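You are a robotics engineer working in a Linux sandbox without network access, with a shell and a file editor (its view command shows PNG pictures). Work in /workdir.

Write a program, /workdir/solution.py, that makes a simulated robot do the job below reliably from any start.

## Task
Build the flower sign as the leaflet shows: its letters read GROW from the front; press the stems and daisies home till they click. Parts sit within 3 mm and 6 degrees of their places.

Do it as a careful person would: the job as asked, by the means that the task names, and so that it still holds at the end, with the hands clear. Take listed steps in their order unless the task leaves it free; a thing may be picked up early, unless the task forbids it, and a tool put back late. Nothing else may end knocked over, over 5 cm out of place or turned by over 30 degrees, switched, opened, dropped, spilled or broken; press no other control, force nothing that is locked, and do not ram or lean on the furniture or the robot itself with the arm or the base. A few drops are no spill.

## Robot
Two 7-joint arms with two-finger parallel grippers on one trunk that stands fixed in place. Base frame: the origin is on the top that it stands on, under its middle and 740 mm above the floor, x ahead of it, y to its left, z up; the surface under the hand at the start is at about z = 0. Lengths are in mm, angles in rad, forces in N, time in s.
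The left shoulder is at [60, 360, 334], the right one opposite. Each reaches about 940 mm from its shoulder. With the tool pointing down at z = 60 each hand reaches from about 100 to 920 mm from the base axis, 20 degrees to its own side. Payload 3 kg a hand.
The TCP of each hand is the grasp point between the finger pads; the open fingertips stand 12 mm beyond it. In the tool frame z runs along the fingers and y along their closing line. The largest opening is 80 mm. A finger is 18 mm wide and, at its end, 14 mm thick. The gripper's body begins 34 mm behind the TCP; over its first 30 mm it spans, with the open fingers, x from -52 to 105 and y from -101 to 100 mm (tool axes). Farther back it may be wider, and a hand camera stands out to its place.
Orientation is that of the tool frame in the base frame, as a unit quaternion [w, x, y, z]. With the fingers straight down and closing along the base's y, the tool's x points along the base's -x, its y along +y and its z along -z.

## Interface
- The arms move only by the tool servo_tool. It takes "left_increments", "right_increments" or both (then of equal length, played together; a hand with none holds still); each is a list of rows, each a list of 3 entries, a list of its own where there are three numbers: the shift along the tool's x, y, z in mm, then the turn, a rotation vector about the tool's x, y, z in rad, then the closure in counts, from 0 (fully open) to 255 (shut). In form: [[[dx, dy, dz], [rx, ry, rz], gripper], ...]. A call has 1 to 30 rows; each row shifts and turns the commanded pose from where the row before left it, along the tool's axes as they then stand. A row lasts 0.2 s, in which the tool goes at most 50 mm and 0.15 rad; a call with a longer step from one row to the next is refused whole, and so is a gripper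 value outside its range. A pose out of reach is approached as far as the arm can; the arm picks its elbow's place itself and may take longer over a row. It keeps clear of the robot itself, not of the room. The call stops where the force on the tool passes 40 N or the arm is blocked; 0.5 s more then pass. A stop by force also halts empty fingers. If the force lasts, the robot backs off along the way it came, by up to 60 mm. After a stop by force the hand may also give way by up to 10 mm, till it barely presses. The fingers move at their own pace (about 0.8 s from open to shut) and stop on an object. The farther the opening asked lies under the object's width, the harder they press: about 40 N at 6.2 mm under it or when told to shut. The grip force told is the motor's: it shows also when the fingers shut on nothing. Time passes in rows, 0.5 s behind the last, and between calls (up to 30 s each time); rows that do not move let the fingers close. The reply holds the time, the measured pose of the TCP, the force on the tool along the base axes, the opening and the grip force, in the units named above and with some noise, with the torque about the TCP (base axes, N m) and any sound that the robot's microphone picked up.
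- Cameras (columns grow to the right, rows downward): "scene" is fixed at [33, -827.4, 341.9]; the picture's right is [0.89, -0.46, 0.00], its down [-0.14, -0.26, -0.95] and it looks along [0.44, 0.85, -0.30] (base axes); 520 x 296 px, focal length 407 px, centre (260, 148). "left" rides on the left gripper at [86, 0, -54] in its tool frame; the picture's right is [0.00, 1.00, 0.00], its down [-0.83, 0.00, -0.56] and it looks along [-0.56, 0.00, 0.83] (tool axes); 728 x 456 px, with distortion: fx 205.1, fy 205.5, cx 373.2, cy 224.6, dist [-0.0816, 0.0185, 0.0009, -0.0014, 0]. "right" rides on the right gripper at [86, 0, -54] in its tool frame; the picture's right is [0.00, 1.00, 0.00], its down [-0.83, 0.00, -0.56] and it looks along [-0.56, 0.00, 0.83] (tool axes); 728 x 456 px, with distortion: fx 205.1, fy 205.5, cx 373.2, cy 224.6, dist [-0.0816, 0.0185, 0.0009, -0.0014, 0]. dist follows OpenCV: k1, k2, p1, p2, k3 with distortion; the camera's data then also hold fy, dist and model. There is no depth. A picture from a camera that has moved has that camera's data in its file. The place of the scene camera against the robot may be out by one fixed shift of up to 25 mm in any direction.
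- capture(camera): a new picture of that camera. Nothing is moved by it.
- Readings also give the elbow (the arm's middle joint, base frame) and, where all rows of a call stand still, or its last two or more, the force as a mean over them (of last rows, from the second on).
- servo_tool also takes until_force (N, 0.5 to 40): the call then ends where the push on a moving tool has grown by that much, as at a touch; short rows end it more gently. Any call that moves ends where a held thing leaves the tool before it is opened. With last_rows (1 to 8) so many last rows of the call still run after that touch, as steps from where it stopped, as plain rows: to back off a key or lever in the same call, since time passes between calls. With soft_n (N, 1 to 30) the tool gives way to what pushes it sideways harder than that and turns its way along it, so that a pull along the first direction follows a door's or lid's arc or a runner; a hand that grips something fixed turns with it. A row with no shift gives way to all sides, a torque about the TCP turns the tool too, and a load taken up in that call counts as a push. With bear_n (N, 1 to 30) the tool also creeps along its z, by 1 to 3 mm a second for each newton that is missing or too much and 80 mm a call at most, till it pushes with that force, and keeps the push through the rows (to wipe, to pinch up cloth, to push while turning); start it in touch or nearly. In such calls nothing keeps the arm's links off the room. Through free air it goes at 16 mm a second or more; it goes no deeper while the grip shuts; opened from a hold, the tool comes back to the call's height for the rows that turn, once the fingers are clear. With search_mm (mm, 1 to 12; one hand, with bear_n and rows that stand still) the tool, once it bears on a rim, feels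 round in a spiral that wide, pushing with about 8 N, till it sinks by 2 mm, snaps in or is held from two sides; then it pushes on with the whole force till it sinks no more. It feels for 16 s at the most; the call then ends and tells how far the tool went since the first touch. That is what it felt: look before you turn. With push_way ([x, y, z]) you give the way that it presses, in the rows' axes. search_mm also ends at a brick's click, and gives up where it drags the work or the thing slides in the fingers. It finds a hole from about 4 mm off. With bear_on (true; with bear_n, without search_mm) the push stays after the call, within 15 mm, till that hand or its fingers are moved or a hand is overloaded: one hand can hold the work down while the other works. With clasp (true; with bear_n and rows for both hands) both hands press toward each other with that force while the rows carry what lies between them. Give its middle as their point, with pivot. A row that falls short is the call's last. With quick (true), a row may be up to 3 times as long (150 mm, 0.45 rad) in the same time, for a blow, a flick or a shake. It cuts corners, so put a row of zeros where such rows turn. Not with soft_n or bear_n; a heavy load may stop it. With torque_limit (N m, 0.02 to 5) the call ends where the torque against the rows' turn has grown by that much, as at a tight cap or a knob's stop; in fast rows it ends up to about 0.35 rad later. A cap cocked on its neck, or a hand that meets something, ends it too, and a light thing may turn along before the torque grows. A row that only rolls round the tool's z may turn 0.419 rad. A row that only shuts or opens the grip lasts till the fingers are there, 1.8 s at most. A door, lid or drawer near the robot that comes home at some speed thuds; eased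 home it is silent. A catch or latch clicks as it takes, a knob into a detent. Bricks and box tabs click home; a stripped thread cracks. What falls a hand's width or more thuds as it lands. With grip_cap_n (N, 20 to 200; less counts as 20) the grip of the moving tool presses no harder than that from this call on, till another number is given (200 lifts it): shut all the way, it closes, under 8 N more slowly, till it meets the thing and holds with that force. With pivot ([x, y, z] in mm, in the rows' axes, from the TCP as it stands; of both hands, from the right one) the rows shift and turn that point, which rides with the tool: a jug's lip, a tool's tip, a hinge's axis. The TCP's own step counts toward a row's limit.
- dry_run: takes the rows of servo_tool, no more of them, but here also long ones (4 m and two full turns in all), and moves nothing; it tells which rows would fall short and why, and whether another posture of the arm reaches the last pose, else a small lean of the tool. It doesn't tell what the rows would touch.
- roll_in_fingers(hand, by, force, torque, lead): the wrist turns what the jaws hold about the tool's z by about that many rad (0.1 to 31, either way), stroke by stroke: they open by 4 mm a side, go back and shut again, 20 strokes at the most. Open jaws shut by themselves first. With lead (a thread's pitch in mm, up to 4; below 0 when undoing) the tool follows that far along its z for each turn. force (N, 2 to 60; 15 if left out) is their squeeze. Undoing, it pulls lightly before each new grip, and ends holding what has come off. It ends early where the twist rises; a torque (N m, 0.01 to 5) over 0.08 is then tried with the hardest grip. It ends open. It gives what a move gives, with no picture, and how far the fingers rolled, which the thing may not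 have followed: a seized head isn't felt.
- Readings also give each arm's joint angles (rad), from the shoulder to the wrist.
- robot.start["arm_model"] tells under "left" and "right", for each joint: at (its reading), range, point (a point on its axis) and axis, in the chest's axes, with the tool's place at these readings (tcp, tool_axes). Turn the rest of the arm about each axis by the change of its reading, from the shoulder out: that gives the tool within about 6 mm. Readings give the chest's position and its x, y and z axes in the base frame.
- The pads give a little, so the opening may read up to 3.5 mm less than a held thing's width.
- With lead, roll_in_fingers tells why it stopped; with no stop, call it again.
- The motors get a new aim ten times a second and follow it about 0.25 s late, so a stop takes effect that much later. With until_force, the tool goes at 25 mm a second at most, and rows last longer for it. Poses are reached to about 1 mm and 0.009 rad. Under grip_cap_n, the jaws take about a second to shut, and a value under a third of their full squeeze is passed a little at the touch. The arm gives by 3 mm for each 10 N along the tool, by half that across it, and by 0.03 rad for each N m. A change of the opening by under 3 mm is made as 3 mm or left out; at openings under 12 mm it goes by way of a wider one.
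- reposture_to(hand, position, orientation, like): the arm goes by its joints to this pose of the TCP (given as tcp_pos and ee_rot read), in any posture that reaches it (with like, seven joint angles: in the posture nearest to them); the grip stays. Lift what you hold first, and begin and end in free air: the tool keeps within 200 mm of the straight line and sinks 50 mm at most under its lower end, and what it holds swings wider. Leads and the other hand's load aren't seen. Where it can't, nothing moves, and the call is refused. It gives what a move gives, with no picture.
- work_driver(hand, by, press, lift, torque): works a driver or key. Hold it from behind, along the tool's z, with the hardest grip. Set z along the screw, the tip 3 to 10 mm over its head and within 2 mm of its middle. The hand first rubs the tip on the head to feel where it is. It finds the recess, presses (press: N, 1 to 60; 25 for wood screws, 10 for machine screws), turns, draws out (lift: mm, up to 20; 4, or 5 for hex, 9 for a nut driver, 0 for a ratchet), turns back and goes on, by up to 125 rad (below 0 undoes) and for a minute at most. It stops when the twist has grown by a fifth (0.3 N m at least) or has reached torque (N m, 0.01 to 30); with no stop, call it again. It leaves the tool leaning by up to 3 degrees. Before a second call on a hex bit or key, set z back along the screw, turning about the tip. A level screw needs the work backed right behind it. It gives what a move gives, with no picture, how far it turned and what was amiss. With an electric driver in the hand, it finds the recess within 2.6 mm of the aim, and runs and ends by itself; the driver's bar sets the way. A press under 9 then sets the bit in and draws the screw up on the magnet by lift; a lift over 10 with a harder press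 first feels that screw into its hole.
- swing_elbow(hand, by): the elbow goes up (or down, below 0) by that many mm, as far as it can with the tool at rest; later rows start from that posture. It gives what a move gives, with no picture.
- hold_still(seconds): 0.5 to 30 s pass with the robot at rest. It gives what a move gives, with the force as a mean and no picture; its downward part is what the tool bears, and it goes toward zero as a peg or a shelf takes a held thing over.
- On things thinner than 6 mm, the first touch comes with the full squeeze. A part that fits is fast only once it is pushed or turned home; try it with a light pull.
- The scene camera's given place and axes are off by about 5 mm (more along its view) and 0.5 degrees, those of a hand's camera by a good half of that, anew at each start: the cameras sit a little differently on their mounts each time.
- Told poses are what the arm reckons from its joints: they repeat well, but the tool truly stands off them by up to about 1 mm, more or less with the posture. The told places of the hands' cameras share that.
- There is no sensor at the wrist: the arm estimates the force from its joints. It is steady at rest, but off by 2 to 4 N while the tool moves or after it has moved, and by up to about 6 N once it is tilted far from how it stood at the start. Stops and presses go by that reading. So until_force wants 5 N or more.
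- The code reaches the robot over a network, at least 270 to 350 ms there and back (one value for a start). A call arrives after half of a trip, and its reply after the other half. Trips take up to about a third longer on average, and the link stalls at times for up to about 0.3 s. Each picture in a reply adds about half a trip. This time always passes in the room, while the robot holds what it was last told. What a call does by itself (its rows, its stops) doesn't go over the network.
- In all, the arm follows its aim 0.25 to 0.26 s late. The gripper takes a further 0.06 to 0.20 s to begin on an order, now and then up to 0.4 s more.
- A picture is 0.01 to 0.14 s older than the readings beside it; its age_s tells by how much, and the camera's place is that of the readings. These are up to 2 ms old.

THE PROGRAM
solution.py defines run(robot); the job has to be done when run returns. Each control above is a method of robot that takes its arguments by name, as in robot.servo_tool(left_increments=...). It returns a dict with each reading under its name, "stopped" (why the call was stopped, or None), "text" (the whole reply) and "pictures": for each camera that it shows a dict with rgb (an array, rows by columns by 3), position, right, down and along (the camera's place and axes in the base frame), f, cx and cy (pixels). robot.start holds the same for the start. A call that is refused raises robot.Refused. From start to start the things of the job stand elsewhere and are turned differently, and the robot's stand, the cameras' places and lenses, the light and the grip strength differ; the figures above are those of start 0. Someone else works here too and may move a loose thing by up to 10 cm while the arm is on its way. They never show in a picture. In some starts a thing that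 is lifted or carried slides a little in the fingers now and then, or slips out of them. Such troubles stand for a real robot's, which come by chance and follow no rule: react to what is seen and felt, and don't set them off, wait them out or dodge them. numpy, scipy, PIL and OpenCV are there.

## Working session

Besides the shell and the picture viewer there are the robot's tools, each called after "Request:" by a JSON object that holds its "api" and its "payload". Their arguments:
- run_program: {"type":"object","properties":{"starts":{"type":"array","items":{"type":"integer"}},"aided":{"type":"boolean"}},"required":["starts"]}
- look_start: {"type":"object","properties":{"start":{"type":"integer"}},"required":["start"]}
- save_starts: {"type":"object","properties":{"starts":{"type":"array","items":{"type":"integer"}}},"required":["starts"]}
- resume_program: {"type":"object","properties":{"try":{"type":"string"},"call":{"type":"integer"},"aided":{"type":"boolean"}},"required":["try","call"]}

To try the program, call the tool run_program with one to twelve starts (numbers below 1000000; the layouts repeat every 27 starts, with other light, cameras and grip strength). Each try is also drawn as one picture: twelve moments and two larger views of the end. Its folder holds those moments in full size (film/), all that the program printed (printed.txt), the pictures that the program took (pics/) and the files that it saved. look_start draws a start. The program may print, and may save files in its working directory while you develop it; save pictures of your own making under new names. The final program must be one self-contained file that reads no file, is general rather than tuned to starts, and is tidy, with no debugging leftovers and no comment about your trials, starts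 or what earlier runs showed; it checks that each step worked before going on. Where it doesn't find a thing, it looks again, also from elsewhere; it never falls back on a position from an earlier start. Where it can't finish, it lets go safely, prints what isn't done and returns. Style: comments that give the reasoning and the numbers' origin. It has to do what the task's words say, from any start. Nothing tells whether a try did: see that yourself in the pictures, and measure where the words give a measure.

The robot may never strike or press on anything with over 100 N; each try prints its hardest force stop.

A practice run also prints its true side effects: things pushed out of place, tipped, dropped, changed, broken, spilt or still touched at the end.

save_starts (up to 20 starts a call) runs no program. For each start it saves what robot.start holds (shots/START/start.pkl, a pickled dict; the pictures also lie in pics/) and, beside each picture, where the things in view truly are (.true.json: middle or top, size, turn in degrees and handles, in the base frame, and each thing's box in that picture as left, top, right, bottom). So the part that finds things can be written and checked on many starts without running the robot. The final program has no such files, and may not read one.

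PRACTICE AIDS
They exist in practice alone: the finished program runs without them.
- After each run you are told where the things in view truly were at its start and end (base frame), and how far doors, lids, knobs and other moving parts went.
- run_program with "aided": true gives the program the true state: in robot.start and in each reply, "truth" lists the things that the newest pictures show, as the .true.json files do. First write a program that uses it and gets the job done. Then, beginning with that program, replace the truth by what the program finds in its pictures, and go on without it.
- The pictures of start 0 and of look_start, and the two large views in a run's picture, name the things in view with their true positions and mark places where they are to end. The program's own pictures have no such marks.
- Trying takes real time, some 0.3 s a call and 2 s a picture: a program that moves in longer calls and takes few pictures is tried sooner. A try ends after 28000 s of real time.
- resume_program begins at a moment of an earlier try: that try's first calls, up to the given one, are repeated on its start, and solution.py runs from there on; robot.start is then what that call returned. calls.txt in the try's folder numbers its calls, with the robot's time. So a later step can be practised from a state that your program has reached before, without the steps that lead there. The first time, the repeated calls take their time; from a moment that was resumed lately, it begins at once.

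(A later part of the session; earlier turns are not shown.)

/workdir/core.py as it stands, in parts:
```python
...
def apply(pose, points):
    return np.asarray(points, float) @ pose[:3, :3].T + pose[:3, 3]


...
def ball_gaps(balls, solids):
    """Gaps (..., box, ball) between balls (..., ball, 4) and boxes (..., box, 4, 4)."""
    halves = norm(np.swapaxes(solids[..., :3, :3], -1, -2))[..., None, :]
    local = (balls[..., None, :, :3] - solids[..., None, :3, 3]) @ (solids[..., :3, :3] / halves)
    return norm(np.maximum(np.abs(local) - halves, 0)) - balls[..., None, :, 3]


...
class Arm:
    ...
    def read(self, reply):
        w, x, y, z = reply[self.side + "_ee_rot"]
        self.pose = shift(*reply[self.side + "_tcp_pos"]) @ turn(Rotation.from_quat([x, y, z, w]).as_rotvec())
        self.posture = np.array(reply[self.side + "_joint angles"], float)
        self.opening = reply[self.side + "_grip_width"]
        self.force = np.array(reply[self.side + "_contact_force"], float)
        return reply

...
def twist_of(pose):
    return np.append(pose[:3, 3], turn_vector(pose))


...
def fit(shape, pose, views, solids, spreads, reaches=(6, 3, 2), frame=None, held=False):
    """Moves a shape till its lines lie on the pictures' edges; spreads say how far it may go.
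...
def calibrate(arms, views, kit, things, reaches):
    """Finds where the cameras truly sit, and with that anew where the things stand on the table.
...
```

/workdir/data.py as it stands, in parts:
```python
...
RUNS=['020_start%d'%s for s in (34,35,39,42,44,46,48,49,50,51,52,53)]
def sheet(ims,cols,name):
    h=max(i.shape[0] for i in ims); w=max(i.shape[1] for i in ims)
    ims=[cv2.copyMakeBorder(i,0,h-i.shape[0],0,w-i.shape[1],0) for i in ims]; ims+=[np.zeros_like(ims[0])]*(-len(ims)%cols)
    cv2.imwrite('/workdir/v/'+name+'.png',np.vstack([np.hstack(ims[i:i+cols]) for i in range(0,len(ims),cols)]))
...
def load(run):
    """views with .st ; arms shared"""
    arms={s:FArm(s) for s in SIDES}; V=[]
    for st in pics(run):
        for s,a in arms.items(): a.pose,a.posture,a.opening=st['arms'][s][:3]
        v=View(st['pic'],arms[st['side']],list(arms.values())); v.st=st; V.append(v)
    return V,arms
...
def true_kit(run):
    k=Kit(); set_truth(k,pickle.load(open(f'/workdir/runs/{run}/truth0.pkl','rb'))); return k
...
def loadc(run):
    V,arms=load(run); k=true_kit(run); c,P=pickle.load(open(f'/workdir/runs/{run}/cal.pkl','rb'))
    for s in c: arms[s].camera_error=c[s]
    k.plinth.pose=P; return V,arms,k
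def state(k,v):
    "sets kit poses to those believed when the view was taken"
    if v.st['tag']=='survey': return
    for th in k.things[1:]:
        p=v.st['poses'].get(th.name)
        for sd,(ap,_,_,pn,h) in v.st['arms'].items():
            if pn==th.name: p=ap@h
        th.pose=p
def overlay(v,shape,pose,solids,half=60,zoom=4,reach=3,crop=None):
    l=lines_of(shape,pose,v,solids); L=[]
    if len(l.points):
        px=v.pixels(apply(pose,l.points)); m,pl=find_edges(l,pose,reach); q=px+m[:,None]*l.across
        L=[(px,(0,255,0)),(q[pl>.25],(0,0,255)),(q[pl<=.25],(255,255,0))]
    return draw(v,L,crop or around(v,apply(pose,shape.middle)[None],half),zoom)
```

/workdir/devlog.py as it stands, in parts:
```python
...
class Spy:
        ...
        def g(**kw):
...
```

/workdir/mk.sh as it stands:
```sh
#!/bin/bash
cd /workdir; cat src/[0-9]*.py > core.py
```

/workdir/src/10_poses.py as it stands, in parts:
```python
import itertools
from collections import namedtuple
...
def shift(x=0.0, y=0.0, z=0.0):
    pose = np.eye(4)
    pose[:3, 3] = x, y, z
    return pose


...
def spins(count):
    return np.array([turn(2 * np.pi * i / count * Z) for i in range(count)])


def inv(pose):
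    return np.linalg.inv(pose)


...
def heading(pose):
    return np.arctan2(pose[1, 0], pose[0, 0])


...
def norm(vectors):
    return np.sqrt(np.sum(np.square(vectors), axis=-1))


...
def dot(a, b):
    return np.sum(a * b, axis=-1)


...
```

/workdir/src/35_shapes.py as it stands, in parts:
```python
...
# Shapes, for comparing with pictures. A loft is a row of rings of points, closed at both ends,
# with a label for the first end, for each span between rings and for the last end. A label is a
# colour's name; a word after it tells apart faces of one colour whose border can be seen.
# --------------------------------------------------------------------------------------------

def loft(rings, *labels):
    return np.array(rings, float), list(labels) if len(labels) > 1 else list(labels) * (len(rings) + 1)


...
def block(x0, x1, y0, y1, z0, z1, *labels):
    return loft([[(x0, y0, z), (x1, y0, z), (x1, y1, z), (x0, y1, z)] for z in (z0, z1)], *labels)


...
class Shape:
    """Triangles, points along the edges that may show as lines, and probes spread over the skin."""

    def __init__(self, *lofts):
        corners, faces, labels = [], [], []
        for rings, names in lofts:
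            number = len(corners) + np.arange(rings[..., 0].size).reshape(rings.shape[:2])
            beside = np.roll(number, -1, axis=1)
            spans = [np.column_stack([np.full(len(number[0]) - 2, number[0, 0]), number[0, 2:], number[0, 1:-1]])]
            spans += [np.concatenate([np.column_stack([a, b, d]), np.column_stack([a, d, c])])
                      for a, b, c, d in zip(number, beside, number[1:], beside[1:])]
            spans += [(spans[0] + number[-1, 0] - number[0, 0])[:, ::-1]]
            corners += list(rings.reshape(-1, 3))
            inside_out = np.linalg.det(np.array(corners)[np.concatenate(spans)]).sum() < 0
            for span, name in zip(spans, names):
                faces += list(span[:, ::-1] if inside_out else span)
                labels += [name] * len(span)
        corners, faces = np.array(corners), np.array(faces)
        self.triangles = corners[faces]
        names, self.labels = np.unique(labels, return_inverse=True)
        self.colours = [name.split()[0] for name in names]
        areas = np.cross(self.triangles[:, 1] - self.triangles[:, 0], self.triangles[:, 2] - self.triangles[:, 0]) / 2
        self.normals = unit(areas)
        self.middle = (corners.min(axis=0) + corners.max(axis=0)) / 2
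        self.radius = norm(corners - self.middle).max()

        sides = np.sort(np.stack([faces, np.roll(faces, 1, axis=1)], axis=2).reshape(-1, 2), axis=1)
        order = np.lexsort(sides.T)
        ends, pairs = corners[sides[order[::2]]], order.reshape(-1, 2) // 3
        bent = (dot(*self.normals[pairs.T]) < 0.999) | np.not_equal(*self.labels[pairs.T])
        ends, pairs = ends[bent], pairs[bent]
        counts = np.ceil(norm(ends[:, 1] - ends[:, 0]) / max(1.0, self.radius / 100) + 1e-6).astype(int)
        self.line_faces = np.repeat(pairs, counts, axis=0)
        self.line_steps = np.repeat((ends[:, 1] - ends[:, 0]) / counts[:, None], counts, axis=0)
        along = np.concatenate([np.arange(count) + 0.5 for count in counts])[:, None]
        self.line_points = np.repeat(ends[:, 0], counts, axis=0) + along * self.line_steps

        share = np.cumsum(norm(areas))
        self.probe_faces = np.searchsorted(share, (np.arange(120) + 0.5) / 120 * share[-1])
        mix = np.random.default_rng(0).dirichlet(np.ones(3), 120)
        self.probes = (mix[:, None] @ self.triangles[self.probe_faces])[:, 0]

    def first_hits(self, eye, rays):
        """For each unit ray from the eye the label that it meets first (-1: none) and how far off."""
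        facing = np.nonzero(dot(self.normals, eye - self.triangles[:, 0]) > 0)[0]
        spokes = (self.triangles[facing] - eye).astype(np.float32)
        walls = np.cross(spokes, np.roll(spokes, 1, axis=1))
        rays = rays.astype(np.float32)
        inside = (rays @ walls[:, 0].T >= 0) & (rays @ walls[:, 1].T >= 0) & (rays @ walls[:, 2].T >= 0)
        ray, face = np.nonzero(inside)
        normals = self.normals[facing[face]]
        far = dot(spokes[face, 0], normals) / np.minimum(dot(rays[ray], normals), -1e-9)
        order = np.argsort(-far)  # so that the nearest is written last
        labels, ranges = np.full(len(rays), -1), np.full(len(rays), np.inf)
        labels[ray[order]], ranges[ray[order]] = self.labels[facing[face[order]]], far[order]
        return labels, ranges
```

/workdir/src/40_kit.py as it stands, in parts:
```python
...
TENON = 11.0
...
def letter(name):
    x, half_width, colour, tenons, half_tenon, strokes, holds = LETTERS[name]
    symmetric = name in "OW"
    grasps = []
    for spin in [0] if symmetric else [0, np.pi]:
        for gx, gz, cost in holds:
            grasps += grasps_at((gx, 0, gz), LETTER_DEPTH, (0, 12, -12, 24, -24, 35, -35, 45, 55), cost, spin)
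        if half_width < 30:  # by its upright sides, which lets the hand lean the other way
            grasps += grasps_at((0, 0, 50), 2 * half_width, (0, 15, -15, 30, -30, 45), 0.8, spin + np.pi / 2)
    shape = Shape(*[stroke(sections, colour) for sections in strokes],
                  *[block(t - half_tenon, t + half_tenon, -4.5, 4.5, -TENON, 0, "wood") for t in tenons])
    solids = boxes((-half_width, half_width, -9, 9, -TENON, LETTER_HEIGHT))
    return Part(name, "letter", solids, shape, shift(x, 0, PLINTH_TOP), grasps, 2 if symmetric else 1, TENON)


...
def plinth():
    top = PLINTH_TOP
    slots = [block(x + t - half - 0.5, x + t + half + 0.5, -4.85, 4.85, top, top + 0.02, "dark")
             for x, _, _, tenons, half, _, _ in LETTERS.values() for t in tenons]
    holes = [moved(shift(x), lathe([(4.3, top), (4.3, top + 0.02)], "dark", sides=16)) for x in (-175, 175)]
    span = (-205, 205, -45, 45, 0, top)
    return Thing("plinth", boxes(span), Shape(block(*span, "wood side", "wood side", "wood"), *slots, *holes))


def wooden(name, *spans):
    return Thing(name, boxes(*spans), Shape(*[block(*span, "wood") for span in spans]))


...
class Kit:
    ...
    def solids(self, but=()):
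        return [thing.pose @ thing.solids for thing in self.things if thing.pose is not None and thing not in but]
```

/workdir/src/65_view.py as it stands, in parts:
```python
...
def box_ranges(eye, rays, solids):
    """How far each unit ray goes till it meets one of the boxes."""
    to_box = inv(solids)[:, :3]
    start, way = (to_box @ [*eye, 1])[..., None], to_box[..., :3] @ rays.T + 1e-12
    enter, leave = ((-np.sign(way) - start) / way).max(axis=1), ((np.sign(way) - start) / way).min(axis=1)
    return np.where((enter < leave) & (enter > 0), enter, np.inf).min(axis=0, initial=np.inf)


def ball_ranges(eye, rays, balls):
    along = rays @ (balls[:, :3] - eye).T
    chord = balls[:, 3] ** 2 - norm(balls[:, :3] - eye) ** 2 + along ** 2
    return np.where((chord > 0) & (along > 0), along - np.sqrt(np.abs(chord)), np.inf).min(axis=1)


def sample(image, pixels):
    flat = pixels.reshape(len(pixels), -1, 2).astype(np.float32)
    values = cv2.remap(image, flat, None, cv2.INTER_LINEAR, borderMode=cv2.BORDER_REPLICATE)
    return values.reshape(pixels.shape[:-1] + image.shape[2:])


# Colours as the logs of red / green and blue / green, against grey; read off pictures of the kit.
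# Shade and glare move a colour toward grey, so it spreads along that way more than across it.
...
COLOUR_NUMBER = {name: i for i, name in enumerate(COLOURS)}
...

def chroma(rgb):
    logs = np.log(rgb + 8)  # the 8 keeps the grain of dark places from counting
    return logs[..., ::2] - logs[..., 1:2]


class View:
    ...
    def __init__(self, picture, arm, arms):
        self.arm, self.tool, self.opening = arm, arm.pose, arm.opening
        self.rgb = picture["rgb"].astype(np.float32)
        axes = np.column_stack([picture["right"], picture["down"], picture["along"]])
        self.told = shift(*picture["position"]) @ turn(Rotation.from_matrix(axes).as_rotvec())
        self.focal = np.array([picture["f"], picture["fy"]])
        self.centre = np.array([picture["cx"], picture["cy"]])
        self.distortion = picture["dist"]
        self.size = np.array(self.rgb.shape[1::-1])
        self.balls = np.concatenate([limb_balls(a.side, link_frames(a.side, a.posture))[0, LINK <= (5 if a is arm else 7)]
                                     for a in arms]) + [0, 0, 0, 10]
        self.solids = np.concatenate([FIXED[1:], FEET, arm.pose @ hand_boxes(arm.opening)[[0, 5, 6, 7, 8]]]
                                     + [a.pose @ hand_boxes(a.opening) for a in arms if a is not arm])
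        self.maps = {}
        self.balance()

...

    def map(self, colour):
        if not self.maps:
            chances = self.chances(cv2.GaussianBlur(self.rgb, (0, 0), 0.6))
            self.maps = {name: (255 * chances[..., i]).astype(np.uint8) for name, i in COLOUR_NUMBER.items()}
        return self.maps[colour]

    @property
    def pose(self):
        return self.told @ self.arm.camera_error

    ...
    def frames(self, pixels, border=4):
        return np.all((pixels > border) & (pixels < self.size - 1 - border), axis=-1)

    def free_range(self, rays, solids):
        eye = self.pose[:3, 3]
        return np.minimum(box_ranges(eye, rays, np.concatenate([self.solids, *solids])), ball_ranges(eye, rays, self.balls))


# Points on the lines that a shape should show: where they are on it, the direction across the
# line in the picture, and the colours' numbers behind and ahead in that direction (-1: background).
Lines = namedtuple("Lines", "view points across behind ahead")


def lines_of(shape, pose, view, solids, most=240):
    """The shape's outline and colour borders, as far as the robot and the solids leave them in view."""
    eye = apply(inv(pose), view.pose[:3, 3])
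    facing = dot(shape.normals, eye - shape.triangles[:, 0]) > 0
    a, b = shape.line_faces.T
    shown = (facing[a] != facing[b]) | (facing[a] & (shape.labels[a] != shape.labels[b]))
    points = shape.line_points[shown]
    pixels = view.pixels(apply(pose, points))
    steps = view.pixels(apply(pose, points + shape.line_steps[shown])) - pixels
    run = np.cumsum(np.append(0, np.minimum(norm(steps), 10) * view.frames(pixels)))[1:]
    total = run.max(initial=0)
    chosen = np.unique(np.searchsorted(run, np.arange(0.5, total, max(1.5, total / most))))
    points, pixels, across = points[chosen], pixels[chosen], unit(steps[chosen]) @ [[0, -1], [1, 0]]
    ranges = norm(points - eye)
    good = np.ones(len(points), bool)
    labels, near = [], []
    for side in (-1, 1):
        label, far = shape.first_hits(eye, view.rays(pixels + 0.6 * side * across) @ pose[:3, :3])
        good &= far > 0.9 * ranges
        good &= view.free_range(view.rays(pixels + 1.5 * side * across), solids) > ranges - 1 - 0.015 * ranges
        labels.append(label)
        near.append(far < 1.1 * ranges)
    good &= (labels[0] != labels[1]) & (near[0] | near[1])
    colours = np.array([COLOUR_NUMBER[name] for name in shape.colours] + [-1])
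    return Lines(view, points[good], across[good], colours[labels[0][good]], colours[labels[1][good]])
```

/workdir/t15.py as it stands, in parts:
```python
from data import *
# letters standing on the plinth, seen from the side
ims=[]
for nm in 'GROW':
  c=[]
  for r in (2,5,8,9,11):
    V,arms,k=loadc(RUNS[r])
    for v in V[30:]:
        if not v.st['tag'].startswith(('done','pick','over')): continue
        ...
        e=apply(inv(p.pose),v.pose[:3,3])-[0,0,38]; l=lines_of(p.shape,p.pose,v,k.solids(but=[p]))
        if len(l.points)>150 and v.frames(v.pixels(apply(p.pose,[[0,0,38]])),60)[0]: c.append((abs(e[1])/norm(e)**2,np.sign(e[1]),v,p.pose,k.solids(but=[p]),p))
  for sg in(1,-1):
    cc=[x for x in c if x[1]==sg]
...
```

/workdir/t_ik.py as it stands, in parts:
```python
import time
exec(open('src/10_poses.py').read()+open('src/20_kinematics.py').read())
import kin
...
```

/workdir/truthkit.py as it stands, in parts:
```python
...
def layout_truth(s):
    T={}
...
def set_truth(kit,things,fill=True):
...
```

View /workdir/v/a.png

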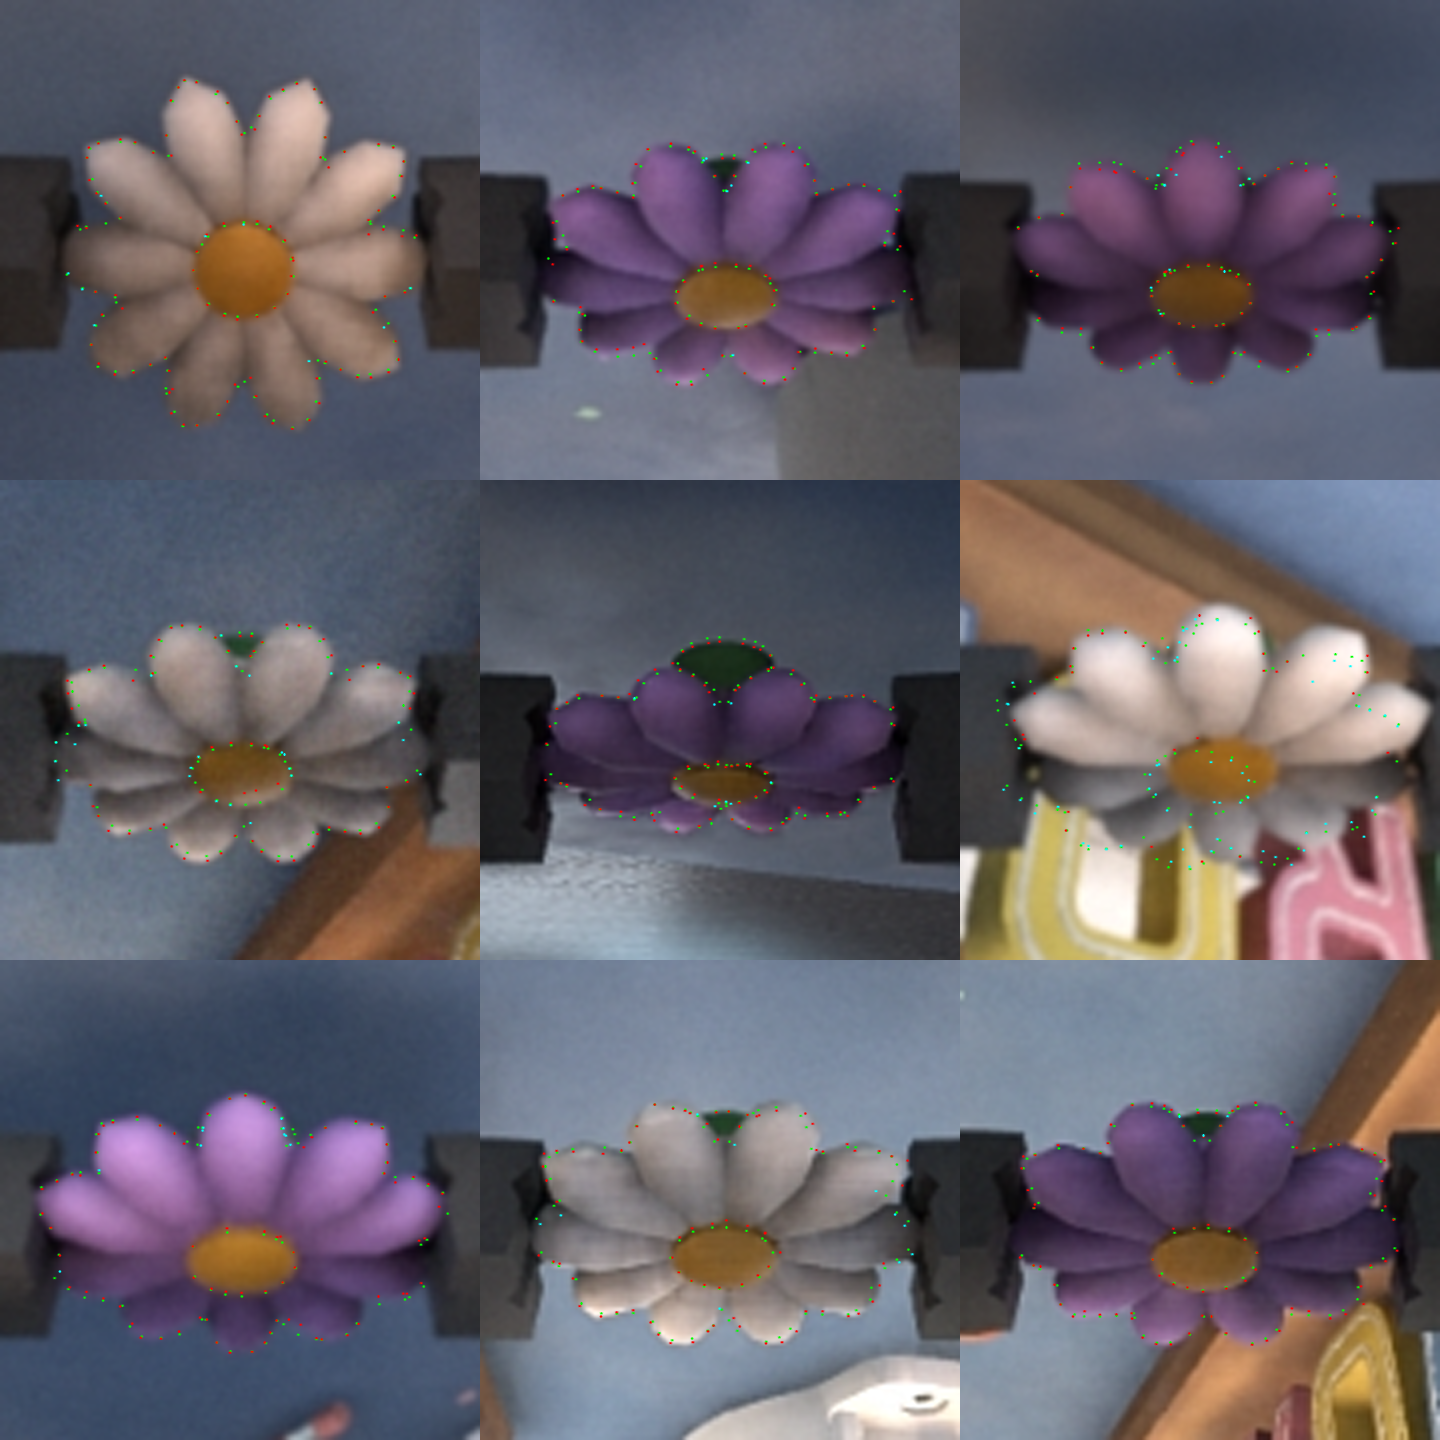

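```bash
cd /workdir; sed -i 's/len(l.points)>150/len(l.points)>70/' t15.py; OMP_NUM_THREADS=1 python3 t15.py
```

```text
G 1 0.4537454523671185 [-0.14  0.08  0.11  0.   -0.    0.  ]
G -1 0.5059332137827576 [-1.26 -1.   -0.21 -0.   -0.01  0.  ]
R 1 0.63628923060447 [ 0.64  0.36  0.04  0.   -0.   -0.  ]
R -1 0.5699275955278352 [ 0.04 -0.78 -0.04  0.    0.    0.  ]
O 1 0.4773839832222606 [1.04 0.55 0.02 0.01 0.   0.  ]
O -1 0.43256872035580557 [ 0.24  0.2   0.09 -0.    0.    0.  ]
W 1 0.24458017204779856 [-0.48  0.17  0.44 -0.   -0.    0.  ]
W -1 0.3757542882048426 [-0.61  0.04  0.28  0.01 -0.   -0.  ]
```

View /workdir/v/a.png

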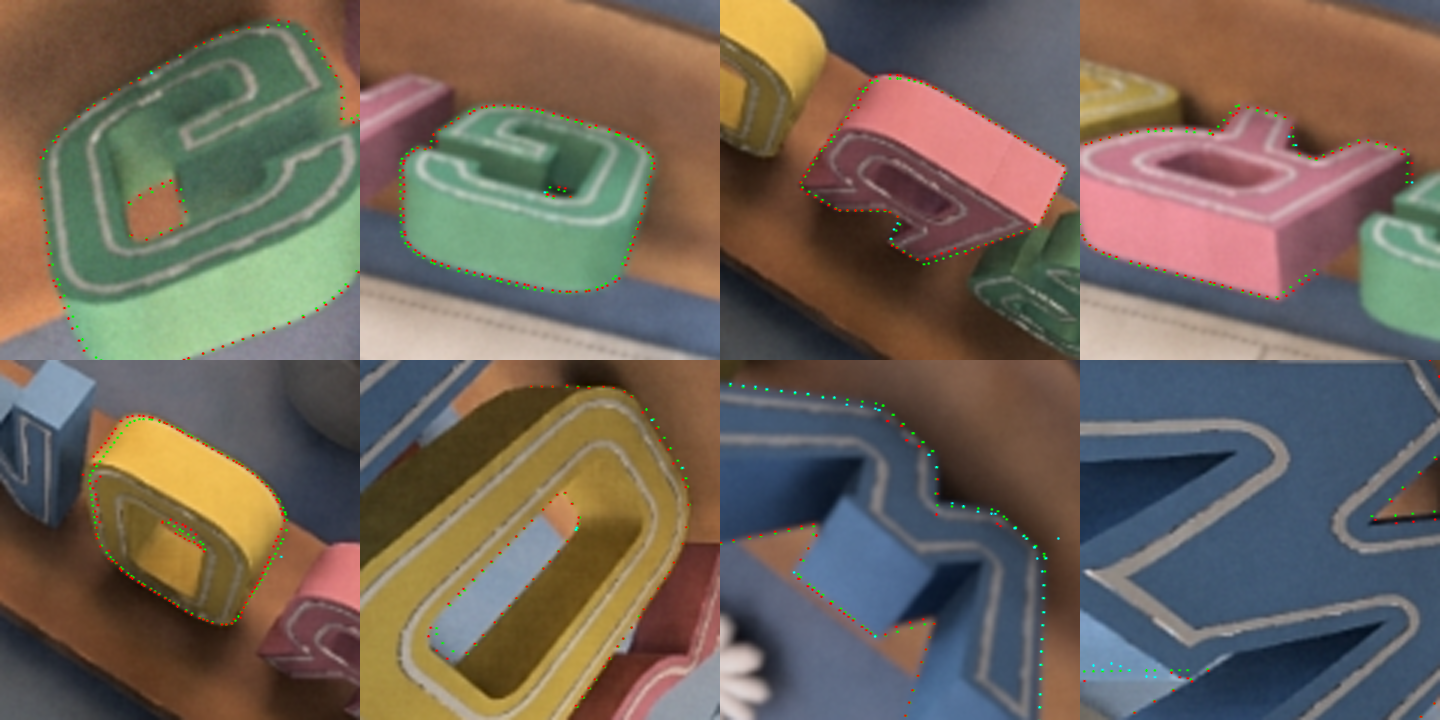

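```bash
cd /workdir; python3 - <<'E'
s=open('src/35_shapes.py').read()
s=s.replace('''with a label for the first end, for each span between rings and for the last end. A label is a
# colour's name; a word after it tells apart faces of one colour whose border can be seen.''','''with a colour for the first end, for each span between rings and for the last end.''')
s=s.replace('''def loft(rings, *labels):
    return np.array(rings, float), list(labels) if len(labels) > 1 else list(labels) * (len(rings) + 1)''','''def loft(rings, *colours):
    return np.array(rings, float), list(colours) if len(colours) > 1 else list(colours) * (len(rings) + 1)''')
s=s.replace('*labels','*colours')
s=s.replace('''    """Triangles, points along the edges that may show as lines, and probes spread over the skin."""

    def __init__(self, *lofts):
        corners, faces, labels = [], [], []''','''    """Triangles, points along the edges that may show as lines, and probes spread over the skin.

    On an angular shape the light also brings out sharp edges between faces of one colour.
    """

    def __init__(self, *lofts, angular=False):
        self.angular = angular
        corners, faces, colours = [], [], []''')
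s=s.replace("labels += [name] * len(span)","colours += [COLOUR_NUMBER[name]] * len(span)")
s=s.replace('''        names, self.labels = np.unique(labels, return_inverse=True)
        self.colours = [name.split()[0] for name in names]
''','''        self.colours = np.array(colours)
''')
s=s.replace("np.not_equal(*self.labels[pairs.T])","np.not_equal(*self.colours[pairs.T])")
s=s.replace('''    def first_hits(self, eye, rays):
        """For each unit ray from the eye the label that''','''    def differ(self, a, b):
        """Whether the faces of these numbers look different."""
        return (self.colours[a] != self.colours[b]) | (self.angular & (dot(self.normals[a], self.normals[b]) < 0.6))

    def first_hits(self, eye, rays):
        """For each unit ray from the eye the face that''')
s=s.replace('''        labels, ranges = np.full(len(rays), -1), np.full(len(rays), np.inf)
        labels[ray[order]], ranges[ray[order]] = self.labels[facing[face[order]]], far[order]
        return labels, ranges''','''        hits, ranges = np.full(len(rays), -1), np.full(len(rays), np.inf)
        hits[ray[order]], ranges[ray[order]] = facing[face[order]], far[order]
        return hits, ranges''')
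s=s.replace("np.arange(120) + 0.5) / 120","np.arange(PROBES) + 0.5) / PROBES").replace("np.ones(3), 120)","np.ones(3), PROBES)")
v=open('src/65_view.py').read()
a=v.index('# Colours as the logs'); b=v.index('def chroma')
col=v[a:b]; v=v[:a]+v[b:]
s=s.replace('def loft(',col.rstrip()+'\nPROBES = 100\n\n\ndef loft(',1)
open('src/35_shapes.py','w').write(s)
v=v.replace("(facing[a] & (shape.labels[a] != shape.labels[b]))","(facing[a] & shape.differ(a, b))")
a=v.index('    labels, near = [], []')
v=v[:a]+'''    faces, near = [], []
    for side in (-1, 1):
        face, far = shape.first_hits(eye, view.rays(pixels + 0.6 * side * across) @ pose[:3, :3])
        good &= far > 0.9 * ranges
        good &= view.free_range(view.rays(pixels + 1.5 * side * across), solids) > ranges - 1 - 0.015 * ranges
        faces.append(face)
        near.append(far < 1.1 * ranges)
    good &= (near[0] | near[1]) & (shape.differ(*faces) | (np.minimum(*faces) < 0))
    return Lines(view, points[good], across[good], *np.append(shape.colours, -1)[np.array(faces)[:, good]])


'''
v=v.replace('''    def map(self, colour):
        if not self.maps:
            chances = self.chances(cv2.GaussianBlur(self.rgb, (0, 0), 0.6))
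            self.maps = {name: (255 * chances[..., i]).astype(np.uint8) for name, i in COLOUR_NUMBER.items()}
        return self.maps[colour]
''','''    @functools.cached_property
    def colour_maps(self):
        return np.moveaxis(200 * self.chances(cv2.GaussianBlur(self.rgb, (0, 0), 0.6)), 2, 0).astype(np.uint8)
''').replace("        self.maps = {}\n","")
v=v.replace('''    def free_range(self, rays, solids):
        eye = self.pose[:3, 3]
        return np.minimum(box_ranges(eye, rays, np.concatenate([self.solids, *solids])), ball_ranges(eye, rays, self.balls))
''','''    def free_range(self, rays, solids):
        eye = self.pose[:3, 3]
        return np.minimum(box_ranges(eye, rays, np.concatenate([self.solids, *solids])), ball_ranges(eye, rays, self.balls))

    @functools.cached_property
    def coarse_sight(self):
        """The rays through every third pixel, and how far the robot lets them go."""
        pixels = np.stack(np.meshgrid(*[np.arange(1, size, 3) for size in self.size]), axis=-1)
        rays = self.rays(pixels)
        return rays, np.array([self.free_range(row, []) for row in rays])

    def range_map(self, solids):
        rays, ranges = self.coarse_sight
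        for solid in solids:
            ranges = np.minimum(ranges, box_ranges(self.pose[:3, 3], rays.reshape(-1, 3), solid).reshape(ranges.shape))
        return cv2.resize(np.minimum(ranges, 1e4).astype(np.float32), tuple(self.size), interpolation=cv2.INTER_NEAREST)
''')
open('src/65_view.py','w').write(v)
s=open('src/10_poses.py').read().replace('import itertools','import functools\nimport itertools'); open('src/10_poses.py','w').write(s)
s=open('src/40_kit.py').read()
s=s.replace('''-TENON, 0, "wood") for t in tenons])''','''-TENON, 0, "wood") for t in tenons], angular=True)''')
s=s.replace('''Shape(block(*span, "wood side", "wood side", "wood"), *slots, *holes))''','''Shape(block(*span, "wood"), *slots, *holes, angular=True))''')
s=s.replace('''for span in spans]))''','''for span in spans], angular=True))''')
open('src/40_kit.py','w').write(s)
E
cat > src/72_search.py <<'E'
def scattered(poses, middle, spreads, random):
    """The poses, each shifted and turned about the shape's middle at random by about so much."""
    twists = random.normal(size=(len(poses), 6)) * spreads
    turns = Rotation.from_rotvec(twists[:, 3:]).as_matrix()
    moved_poses = poses.copy()
    moved_poses[:, :3, :3] = turns @ poses[:, :3, :3]
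    moved_poses[:, :3, 3] += twists[:, :3] + (poses[:, :3, :3] - moved_poses[:, :3, :3]) @ middle
    return moved_poses


class ColourSearch:
    """Looks for the poses at which a shape's main colour shows in the pictures."""

    def __init__(self, shape, views, solids):
        self.shape, self.views, self.random = shape, views, np.random.default_rng(0)
        colours = shape.colours[shape.probe_faces]
        colour = np.bincount(colours).argmax()
        self.probes, self.normals = shape.probes[colours == colour], shape.normals[shape.probe_faces[colours == colour]]
        self.ranges = [view.range_map(solids) for view in views]
        self.evidence = []
        for view in views:
            # A wide stretch of the colour, such as the floor or the table top, counts for nothing.
            shown = view.colour_maps[colour].astype(np.float32) / 200
            width = int(3.5 * shape.radius * view.focal[0] / max(view.pose[2, 3], 100))
            self.evidence.append(shown - 0.25 - 0.75 * cv2.blur(shown, (width, width)))

    def seeds(self, rests, count):
        """Poses, each one of the rests turned and shifted on the table, with a probe on a likely pixel."""
        found = []
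        for view, evidence, ranges in zip(self.views, self.evidence, self.ranges):
            likely = np.argwhere(evidence > 0.1)
            rows, columns = likely[self.random.integers(len(likely), size=count if len(likely) else 0)].T
            poses = spins(360)[self.random.integers(360, size=len(rows))] @ self.random.choice(rests, len(rows))
            probes = (poses[:, :3, :3] @ self.random.choice(self.probes, len(rows))[..., None])[..., 0] + poses[:, :3, 3]
            rays, eye = view.rays(np.column_stack([columns, rows])), view.pose[:3, 3]
            far = (probes[:, 2] - eye[2]) / np.minimum(rays[:, 2], -1e-3)
            poses[:, :2, 3] += (eye + far[:, None] * rays - probes)[:, :2]
            found.append(poses[(far > 0) & (far < ranges[rows, columns])])
        return np.concatenate(found)

    def scores(self, poses):
        points = self.probes @ poses[:, :3, :3].transpose(0, 2, 1) + poses[:, None, :3, 3]
        normals = self.normals @ poses[:, :3, :3].transpose(0, 2, 1)
        total = np.zeros(len(poses))
        for view, evidence, ranges in zip(self.views, self.evidence, self.ranges):
            to_eye, pixels = view.pose[:3, 3] - points, view.pixels(points)
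            far = norm(to_eye)
            weights = np.maximum(0, dot(normals, to_eye)) / far ** 2
            total += np.sum(weights * sample(evidence, pixels) * view.frames(pixels) * (far < sample(ranges, pixels) + 3), axis=1)
        return total

    def distinct(self, poses, scores, count):
        """The best poses that put the shape at clearly different places."""
        order = np.argsort(-scores)[:400]
        order = order[scores[order] > 0]
        marks = self.probes[::7] @ poses[order, :3, :3].transpose(0, 2, 1) + poses[order, None, :3, 3]
        middles, sizes = marks.mean(axis=1), marks.std(axis=1)
        open_ones, chosen = np.ones(len(order), bool), []
        while open_ones.any() and len(chosen) < count:
            i = np.argmax(open_ones)
            chosen.append(order[i])
            open_ones &= norm(middles - middles[i]) + 2 * norm(sizes - sizes[i]) > 0.2 * self.shape.radius + 2
        return poses[chosen]

    def climb(self, poses, freedom, count):
        """The best few poses near the given ones, by random steps that get shorter."""
        size = self.shape.radius * np.array([1, 1, 1, *[1.5 / self.shape.radius] * 3]) * freedom
        for keep, step in ((4 * count, 0.2), (4 * count, 0.12), (2 * count, 0.08), (2 * count, 0.05), (count, 0.03), (count, 0.02)):
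            poses = self.distinct(poses, self.scores(poses), keep) if len(poses) else poses
            if not len(poses):
                break
            trials = np.concatenate([poses[None], [scattered(poses, self.shape.middle, step * size, self.random) for _ in range(24)]])
            best = self.scores(trials.reshape(-1, 4, 4)).reshape(len(trials), -1).argmax(axis=0)
            poses = trials[best, np.arange(len(poses))]
        return poses


E
./mk.sh; cat > t16.py <<'E'
from data import *
import time,sys
FLAT=np.array([1,1,0,0,0,1.])
def find(th,views,k,rests,near=None,flips=1,show=None):
    t=time.time(); S=k.solids(but=[th]); cs=ColourSearch(th.shape,views,S); P=cs.seeds(np.array(rests),800)
    P=P[(P[:,0,3]>-120)&(P[:,0,3]<720)&(abs(P[:,1,3])<1000)]
    if near is not None: P=P[norm(P[:,:2,3]-near[0][:2])<near[1]]
    n=len(P); C=cs.climb(P,FLAT,4); sc=cs.scores(C) if len(C) else []; t1=time.time()-t
    F=[]
    for c,s in zip(C,sc):
        for sp in flips:
            f=fit(th.shape,c@sp,views,S,[8,8,.1,.001,.001,.2],reaches=(8,4,2)); F.append((f,s))
    F.sort(key=lambda f:-f[0].match)
    return F,n,t1,time.time()-t-t1
for run in [RUNS[int(a)] for a in sys.argv[1].split(',')]:
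    V,arms=load(run); V=V[:6]; T=true_kit(run); k=Kit(); print(run)
    I=[np.eye(4)]
    for th,rests,flips in [(k.leaflet,I,I),(k.plinth,I,spins(2))]+[(p,[shift(z=21)],spins(2) if p.name in 'GR' else I) for p in k.letters[:3]]+[(p,[shift(z=8)],I) for p in k.stems]+[(k.letter_holder,I,I),(k.flower_holder,I,spins(2)),(k.letters[3],[shift(z=21)],I)]+[(p,I,I) for p in k.pots]+[(p,I,spins(30)[:3]) for p in k.daisies]:
        near=(k.letter_holder.pose[:3,3],100) if th.name=='W' else None
        F,n,t1,t2=find(th,V,k,rests,near,flips)
        same=[q for q in T.things if q.name==th.name or getattr(th,'kind','') in('pot','daisy') and getattr(q,'kind','')==th.kind]
        def d(f): q=min(same,key=lambda q:norm(q.pose[:2,3]-f.pose[:2,3])); return norm(q.pose[:2,3]-f.pose[:2,3]),abs(np.degrees(heading(inv(q.pose)@f.pose)))
        print('  %-14s n%4d %.1f+%.1fs'%(th.name[:14],n,t1,t2),' | '.join('m%.2f L%3d s%.2f d%.1f/%.0f'%(f.match,f.length,s,*d(f)) for f,s in F[:4]))
        if F: th.pose=F[0][0].pose
        if th is k.plinth: calibrate(list(arms.values()),V,k,[k.plinth],(16,10,6,3,2,2))
E
OMP_NUM_THREADS=1 python3 t16.py 0,8
```

```text
020_start34
  leaflet        n1791 1.0+0.3s m0.37 L881 s0.07 d4.3/0 | m0.13 L895 s0.06 d52.0/5 | m0.11 L871 s0.06 d38.4/16
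  plinth         n4304 0.5+0.8s m0.45 L1124 s0.14 d2.4/0 | m0.45 L1124 s0.14 d2.5/0 | m0.35 L1126 s0.14 d2.0/180 | m0.35 L1125 s0.14 d2.2/180
  G              n4505 0.4+0.2s m0.41 L610 s0.09 d0.5/180 | m0.40 L609 s0.09 d0.5/0
  R              n4015 0.4+0.3s m0.52 L680 s0.10 d1.1/1 | m0.52 L680 s0.08 d1.1/1 | m0.47 L695 s0.10 d1.7/179 | m0.46 L698 s0.08 d1.1/178
  O              n4670 0.4+0.1s m0.48 L458 s0.06 d0.9/179
  long stem      n3187 0.3+0.2s m0.46 L460 s0.06 d0.4/28 | m0.26 L359 s0.01 d79.9/109 | m0.22 L198 s0.03 d703.8/146 | m0.11 L256 s0.04 d679.6/140
  short stem     n1767 0.3+0.2s m0.36 L240 s0.03 d78.6/148 | m0.35 L270 s0.03 d0.2/20 | m0.13 L212 s0.04 d593.3/134 | m0.10 L 70 s0.02 d625.2/81
  letter holder  n2188 0.4+0.4s m0.20 L1061 s0.11 d678.3/20 | m0.20 L1130 s0.11 d715.4/160 | m0.20 L1068 s0.11 d679.3/20 | m0.08 L1096 s0.10 d691.3/26
  flower holder  n1080 0.2+0.5s m0.16 L673 s0.08 d683.0/149 | m0.16 L760 s0.08 d683.3/26 | m0.13 L680 s0.07 d701.2/132 | m0.12 L657 s0.08 d701.6/47
  W              n  34 0.1+0.0s 
  pot for the lo n2431 0.3+0.2s m0.45 L263 s0.03 d0.5/152 | m0.45 L266 s0.03 d0.5/99 | m0.44 L214 s0.03 d0.9/171 | m0.44 L260 s0.03 d0.5/87
  pot for the sh n1702 0.3+0.2s m0.45 L215 s0.03 d0.9/12 | m0.45 L213 s0.03 d0.9/109 | m0.45 L212 s0.03 d0.9/117 | m0.37 L198 s0.02 d1.4/124
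  white daisy    n 858 0.2+0.8s m0.57 L326 s0.07 d0.4/108 | m0.57 L331 s0.07 d0.4/144 | m0.57 L331 s0.07 d0.3/144 | m0.20 L132 s0.03 d307.6/56
  purple daisy   n3111 0.3+0.2s m0.46 L343 s0.08 d0.7/37 | m0.45 L347 s0.08 d0.5/2 | m0.45 L338 s0.08 d0.6/36
020_start50
  leaflet        n2261 1.0+0.3s m0.41 L961 s0.07 d1.5/1 | m0.14 L731 s0.04 d148.8/102 | m0.10 L882 s0.07 d62.1/9 | m0.09 L925 s0.06 d25.6/12
  plinth         n4430 0.5+0.8s m0.43 L1129 s0.12 d2.4/0 | m0.43 L1128 s0.13 d2.5/0 | m0.34 L1138 s0.12 d2.1/180 | m0.33 L1134 s0.13 d2.3/180
  G              n3945 0.4+0.2s m0.51 L541 s0.09 d1.3/0 | m0.48 L544 s0.09 d1.3/180
  R              n3906 0.4+0.2s m0.47 L711 s0.11 d0.8/1 | m0.41 L714 s0.11 d1.0/180
  O              n4587 0.5+0.1s m0.37 L645 s0.08 d0.9/179
  long stem      n2833 0.4+0.2s m0.44 L379 s0.05 d1.5/19 | m0.31 L414 s0.03 d77.9/40 | m0.16 L289 s0.02 d660.2/71 | m0.13 L264 s0.03 d657.7/114
  short stem     n1730 0.3+0.2s m0.44 L245 s0.03 d77.7/157 | m0.39 L338 s0.04 d1.8/39 | m0.18 L144 s0.03 d595.7/166 | m0.14 L182 s0.03 d580.6/154
  letter holder  n1943 0.3+0.4s m0.27 L1004 s0.10 d711.3/180 | m0.27 L1001 s0.10 d710.9/180 | m0.24 L1011 s0.10 d676.3/0 | m0.09 L1058 s0.09 d685.0/70
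  flower holder  n1204 0.3+0.6s m0.17 L518 s0.07 d682.5/167 | m0.15 L460 s0.07 d683.1/13 | m0.13 L587 s0.05 d684.8/158 | m0.12 L545 s0.05 d684.2/23
  W              n  30 0.1+0.0s 
  pot for the lo n2543 0.3+0.2s m0.45 L269 s0.03 d1.3/34 | m0.45 L266 s0.03 d1.3/76 | m0.45 L266 s0.03 d1.3/106 | m0.45 L266 s0.03 d1.3/164
  pot for the sh n1608 0.3+0.2s m0.41 L258 s0.02 d0.6/110 | m0.41 L258 s0.02 d0.6/2 | m0.41 L258 s0.02 d0.5/113 | m0.36 L197 s0.02 d1.6/103
  white daisy    n 936 0.2+0.4s m0.56 L343 s0.09 d0.8/108 | m0.56 L344 s0.09 d0.8/108 | m0.55 L346 s0.09 d0.8/143 | m0.20 L118 s0.03 d158.0/166
  purple daisy   n2643 0.3+0.2s m0.41 L304 s0.07 d0.5/180 | m0.40 L307 s0.07 d0.5/144 | m0.39 L311 s0.07 d0.6/144
```

```bash
cd /workdir; cat > t17.py <<'E'
from data import *
import sys
ims=[]
for nm,first in (('letter holder',29),('flower holder',6)):
  c=[]
  for r in (2,5,8,9,11):
    V,arms,k=loadc(RUNS[r])
    for v in V[first:]:
        if not v.st['tag'].startswith(('done','pick','over','lifted')): continue
        state(k,v); p=[t for t in k.things if t.name==nm][0]
        e=apply(inv(p.pose),v.pose[:3,3]); px=v.pixels(apply(p.pose,[[0,0,10]]))[0]
        if 90<px[0]<640 and 80<px[1]<270: c.append((norm(e),r,v,p.pose,k.solids(but=[p]),p))
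  c.sort(key=lambda x:x[0]); seen=set()
  for _,r,v,P,S,p in c:
    if r in seen or len(seen)>=3: continue
    seen.add(r); f=fit(p.shape,P,[v],S,[1,1,.1,.001,.001,.02]); print(nm,f.match,twist_of(inv(P)@f.pose))
    v.rgb=255*(v.rgb/255)**.8; ims.append(overlay(v,p.shape,f.pose,S,120,2))
sheet(ims,3,'a')
E
OMP_NUM_THREADS=1 python3 t17.py
```

```text
letter holder 0.44879673856394187 [-1.02 -0.77 -0.02  0.   -0.   -0.  ]
letter holder 0.3804364884974211 [ 0.23 -0.83  0.   -0.    0.   -0.01]
letter holder 0.4505707553333917 [-0.43  0.47  0.02  0.    0.   -0.  ]
flower holder 0.5547624221539634 [-0.18  0.06 -0.    0.    0.    0.01]
flower holder 0.5138034568426721 [-0.53 -0.39  0.01 -0.   -0.    0.  ]
flower holder 0.49944369009538814 [ 0.59 -0.84 -0.   -0.    0.   -0.  ]
```

View /workdir/v/a.png

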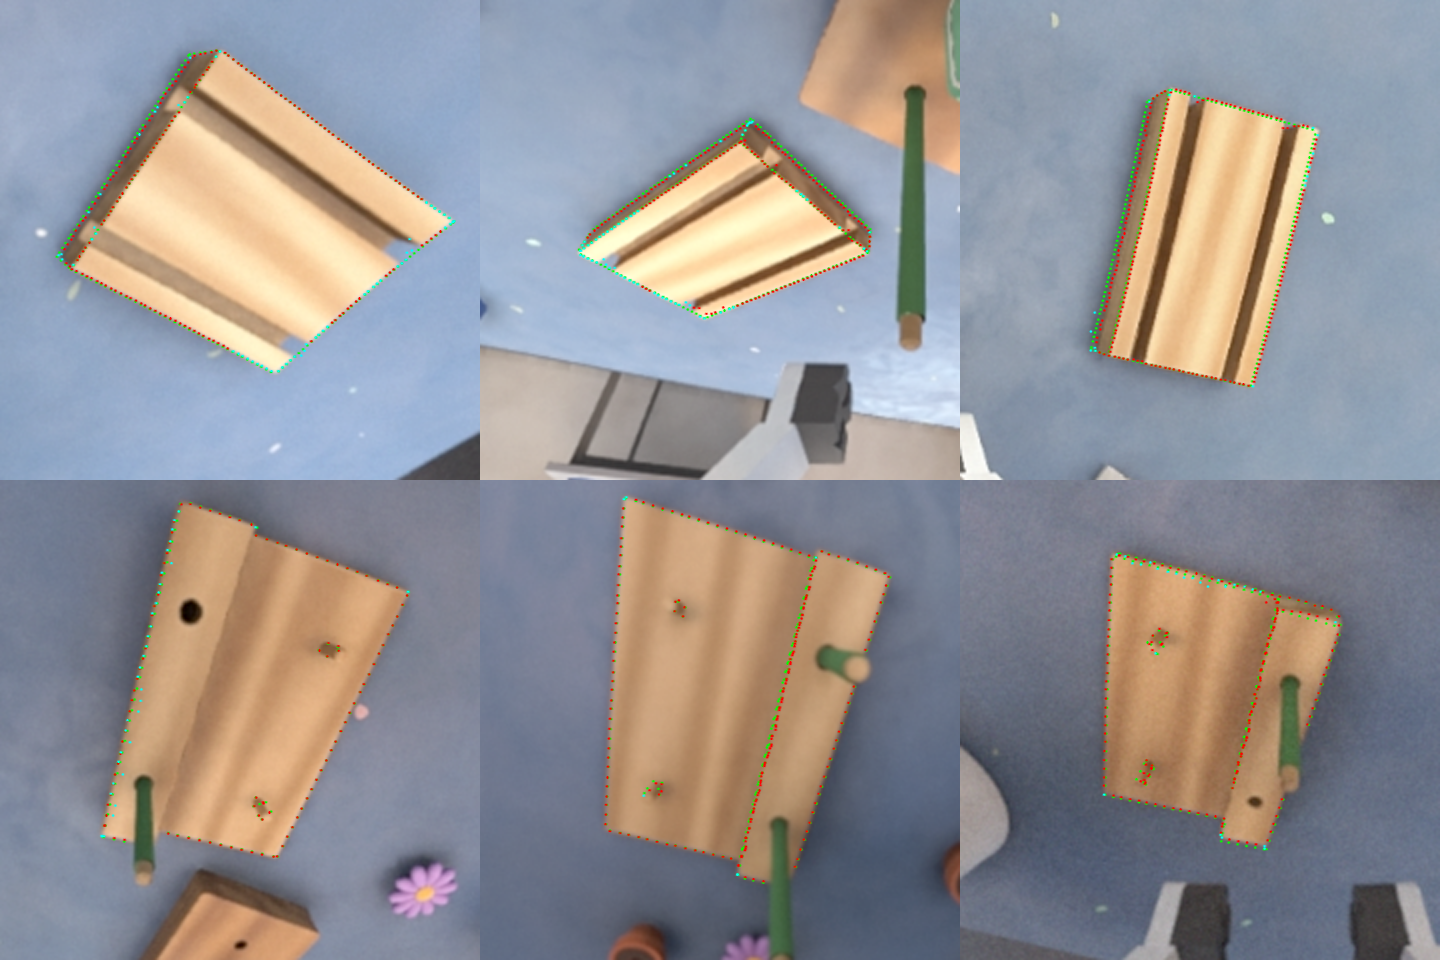

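```bash
cd /workdir; cat > t18.py <<'E'
from data import *
for s in range(27):
    T=layout_truth(s); k=Kit(); set_truth(k,T)
    odd=[(t['name'],t['centre'],t.get('tilt'),t['foot_top_z']) for t in T if t.get('tilt',0)>3 or t['name'] in('daisy head','little pot') and t['foot_top_z'][0]>1]
    names={t['name'] for t in T}-{'sign plinth','letter holder','flower holder','leaflet','long stem','short stem','gee letter','ar letter','oh letter','double-u letter','little pot','daisy head'}
    d=[]
    for t in T:
        if t['name'] in names:
            b=np.array([[*t['centre'],0]]); g=min((ball_gaps(b,th.pose@th.solids).min(),th.name) for th in k.things if th.pose is not None and th.name!='leaflet')
            d.append((t['name'][:10],t['centre'][:2],round(g[0]),g[1][:8]))
            if s==0: print(t)
    print(s,odd,d)
E
OMP_NUM_THREADS=1 python3 t18.py
```

```text
{'name': 'pencil', 'centre': [600.0, -500.0, 4.0], 'size': [172.0, 8.0, 8.0], 'yaw': -50.0, 'tilt': 0, 'foot_top_z': [0.0, 8.0], 'box': [223, 182, 265, 229]}
0 [] [('pencil', [600.0, -500.0], 234, 'pot for ')]
1 [] [('masking ta', [600.0, 740.0], 350, 'letter h')]
2 [] [('pencil', [600.0, -500.0], 241, 'pot for ')]
3 [] [('masking ta', [600.0, 740.0], 316, 'letter h')]
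4 [] []
5 [] [('masking ta', [600.0, 540.0], 247, 'letter h')]
6 [] [('pencil', [600.0, -300.0], 313, 'flower h')]
7 [] []
8 [] []
9 [] []
10 [] [('masking ta', [600.0, 640.0], 198, 'letter h'), ('pencil', [600.0, -500.0], 249, 'flower h')]
11 [] [('pencil', [600.0, -500.0], 147, 'pot for ')]
12 [] []
13 [] [('masking ta', [600.0, 690.0], 221, 'letter h')]
14 [] [('masking ta', [600.0, 540.0], 222, 'letter h')]
15 [('daisy head', [305.0, -136.0, 18.0], 56, [-10.0, 46.0])] []
16 [] []
17 [('daisy head', [378.0, -416.0, 19.0], 34, [-1.0, 39.0])] [('masking ta', [600.0, 540.0], 316, 'W'), ('pencil', [600.0, -600.0], 230, 'flower h')]
18 [] []
19 [] [('masking ta', [600.0, 690.0], 249, 'letter h')]
20 [] []
21 [] []
22 [('daisy head', [321.0, -679.0, 17.0], 0, [8.0, 25.0])] []
23 [] [('masking ta', [550.0, 590.0], 230, 'letter h'), ('pencil', [550.0, -550.0], 193, 'purple d')]
24 [] []
25 [] []
26 [] []
```

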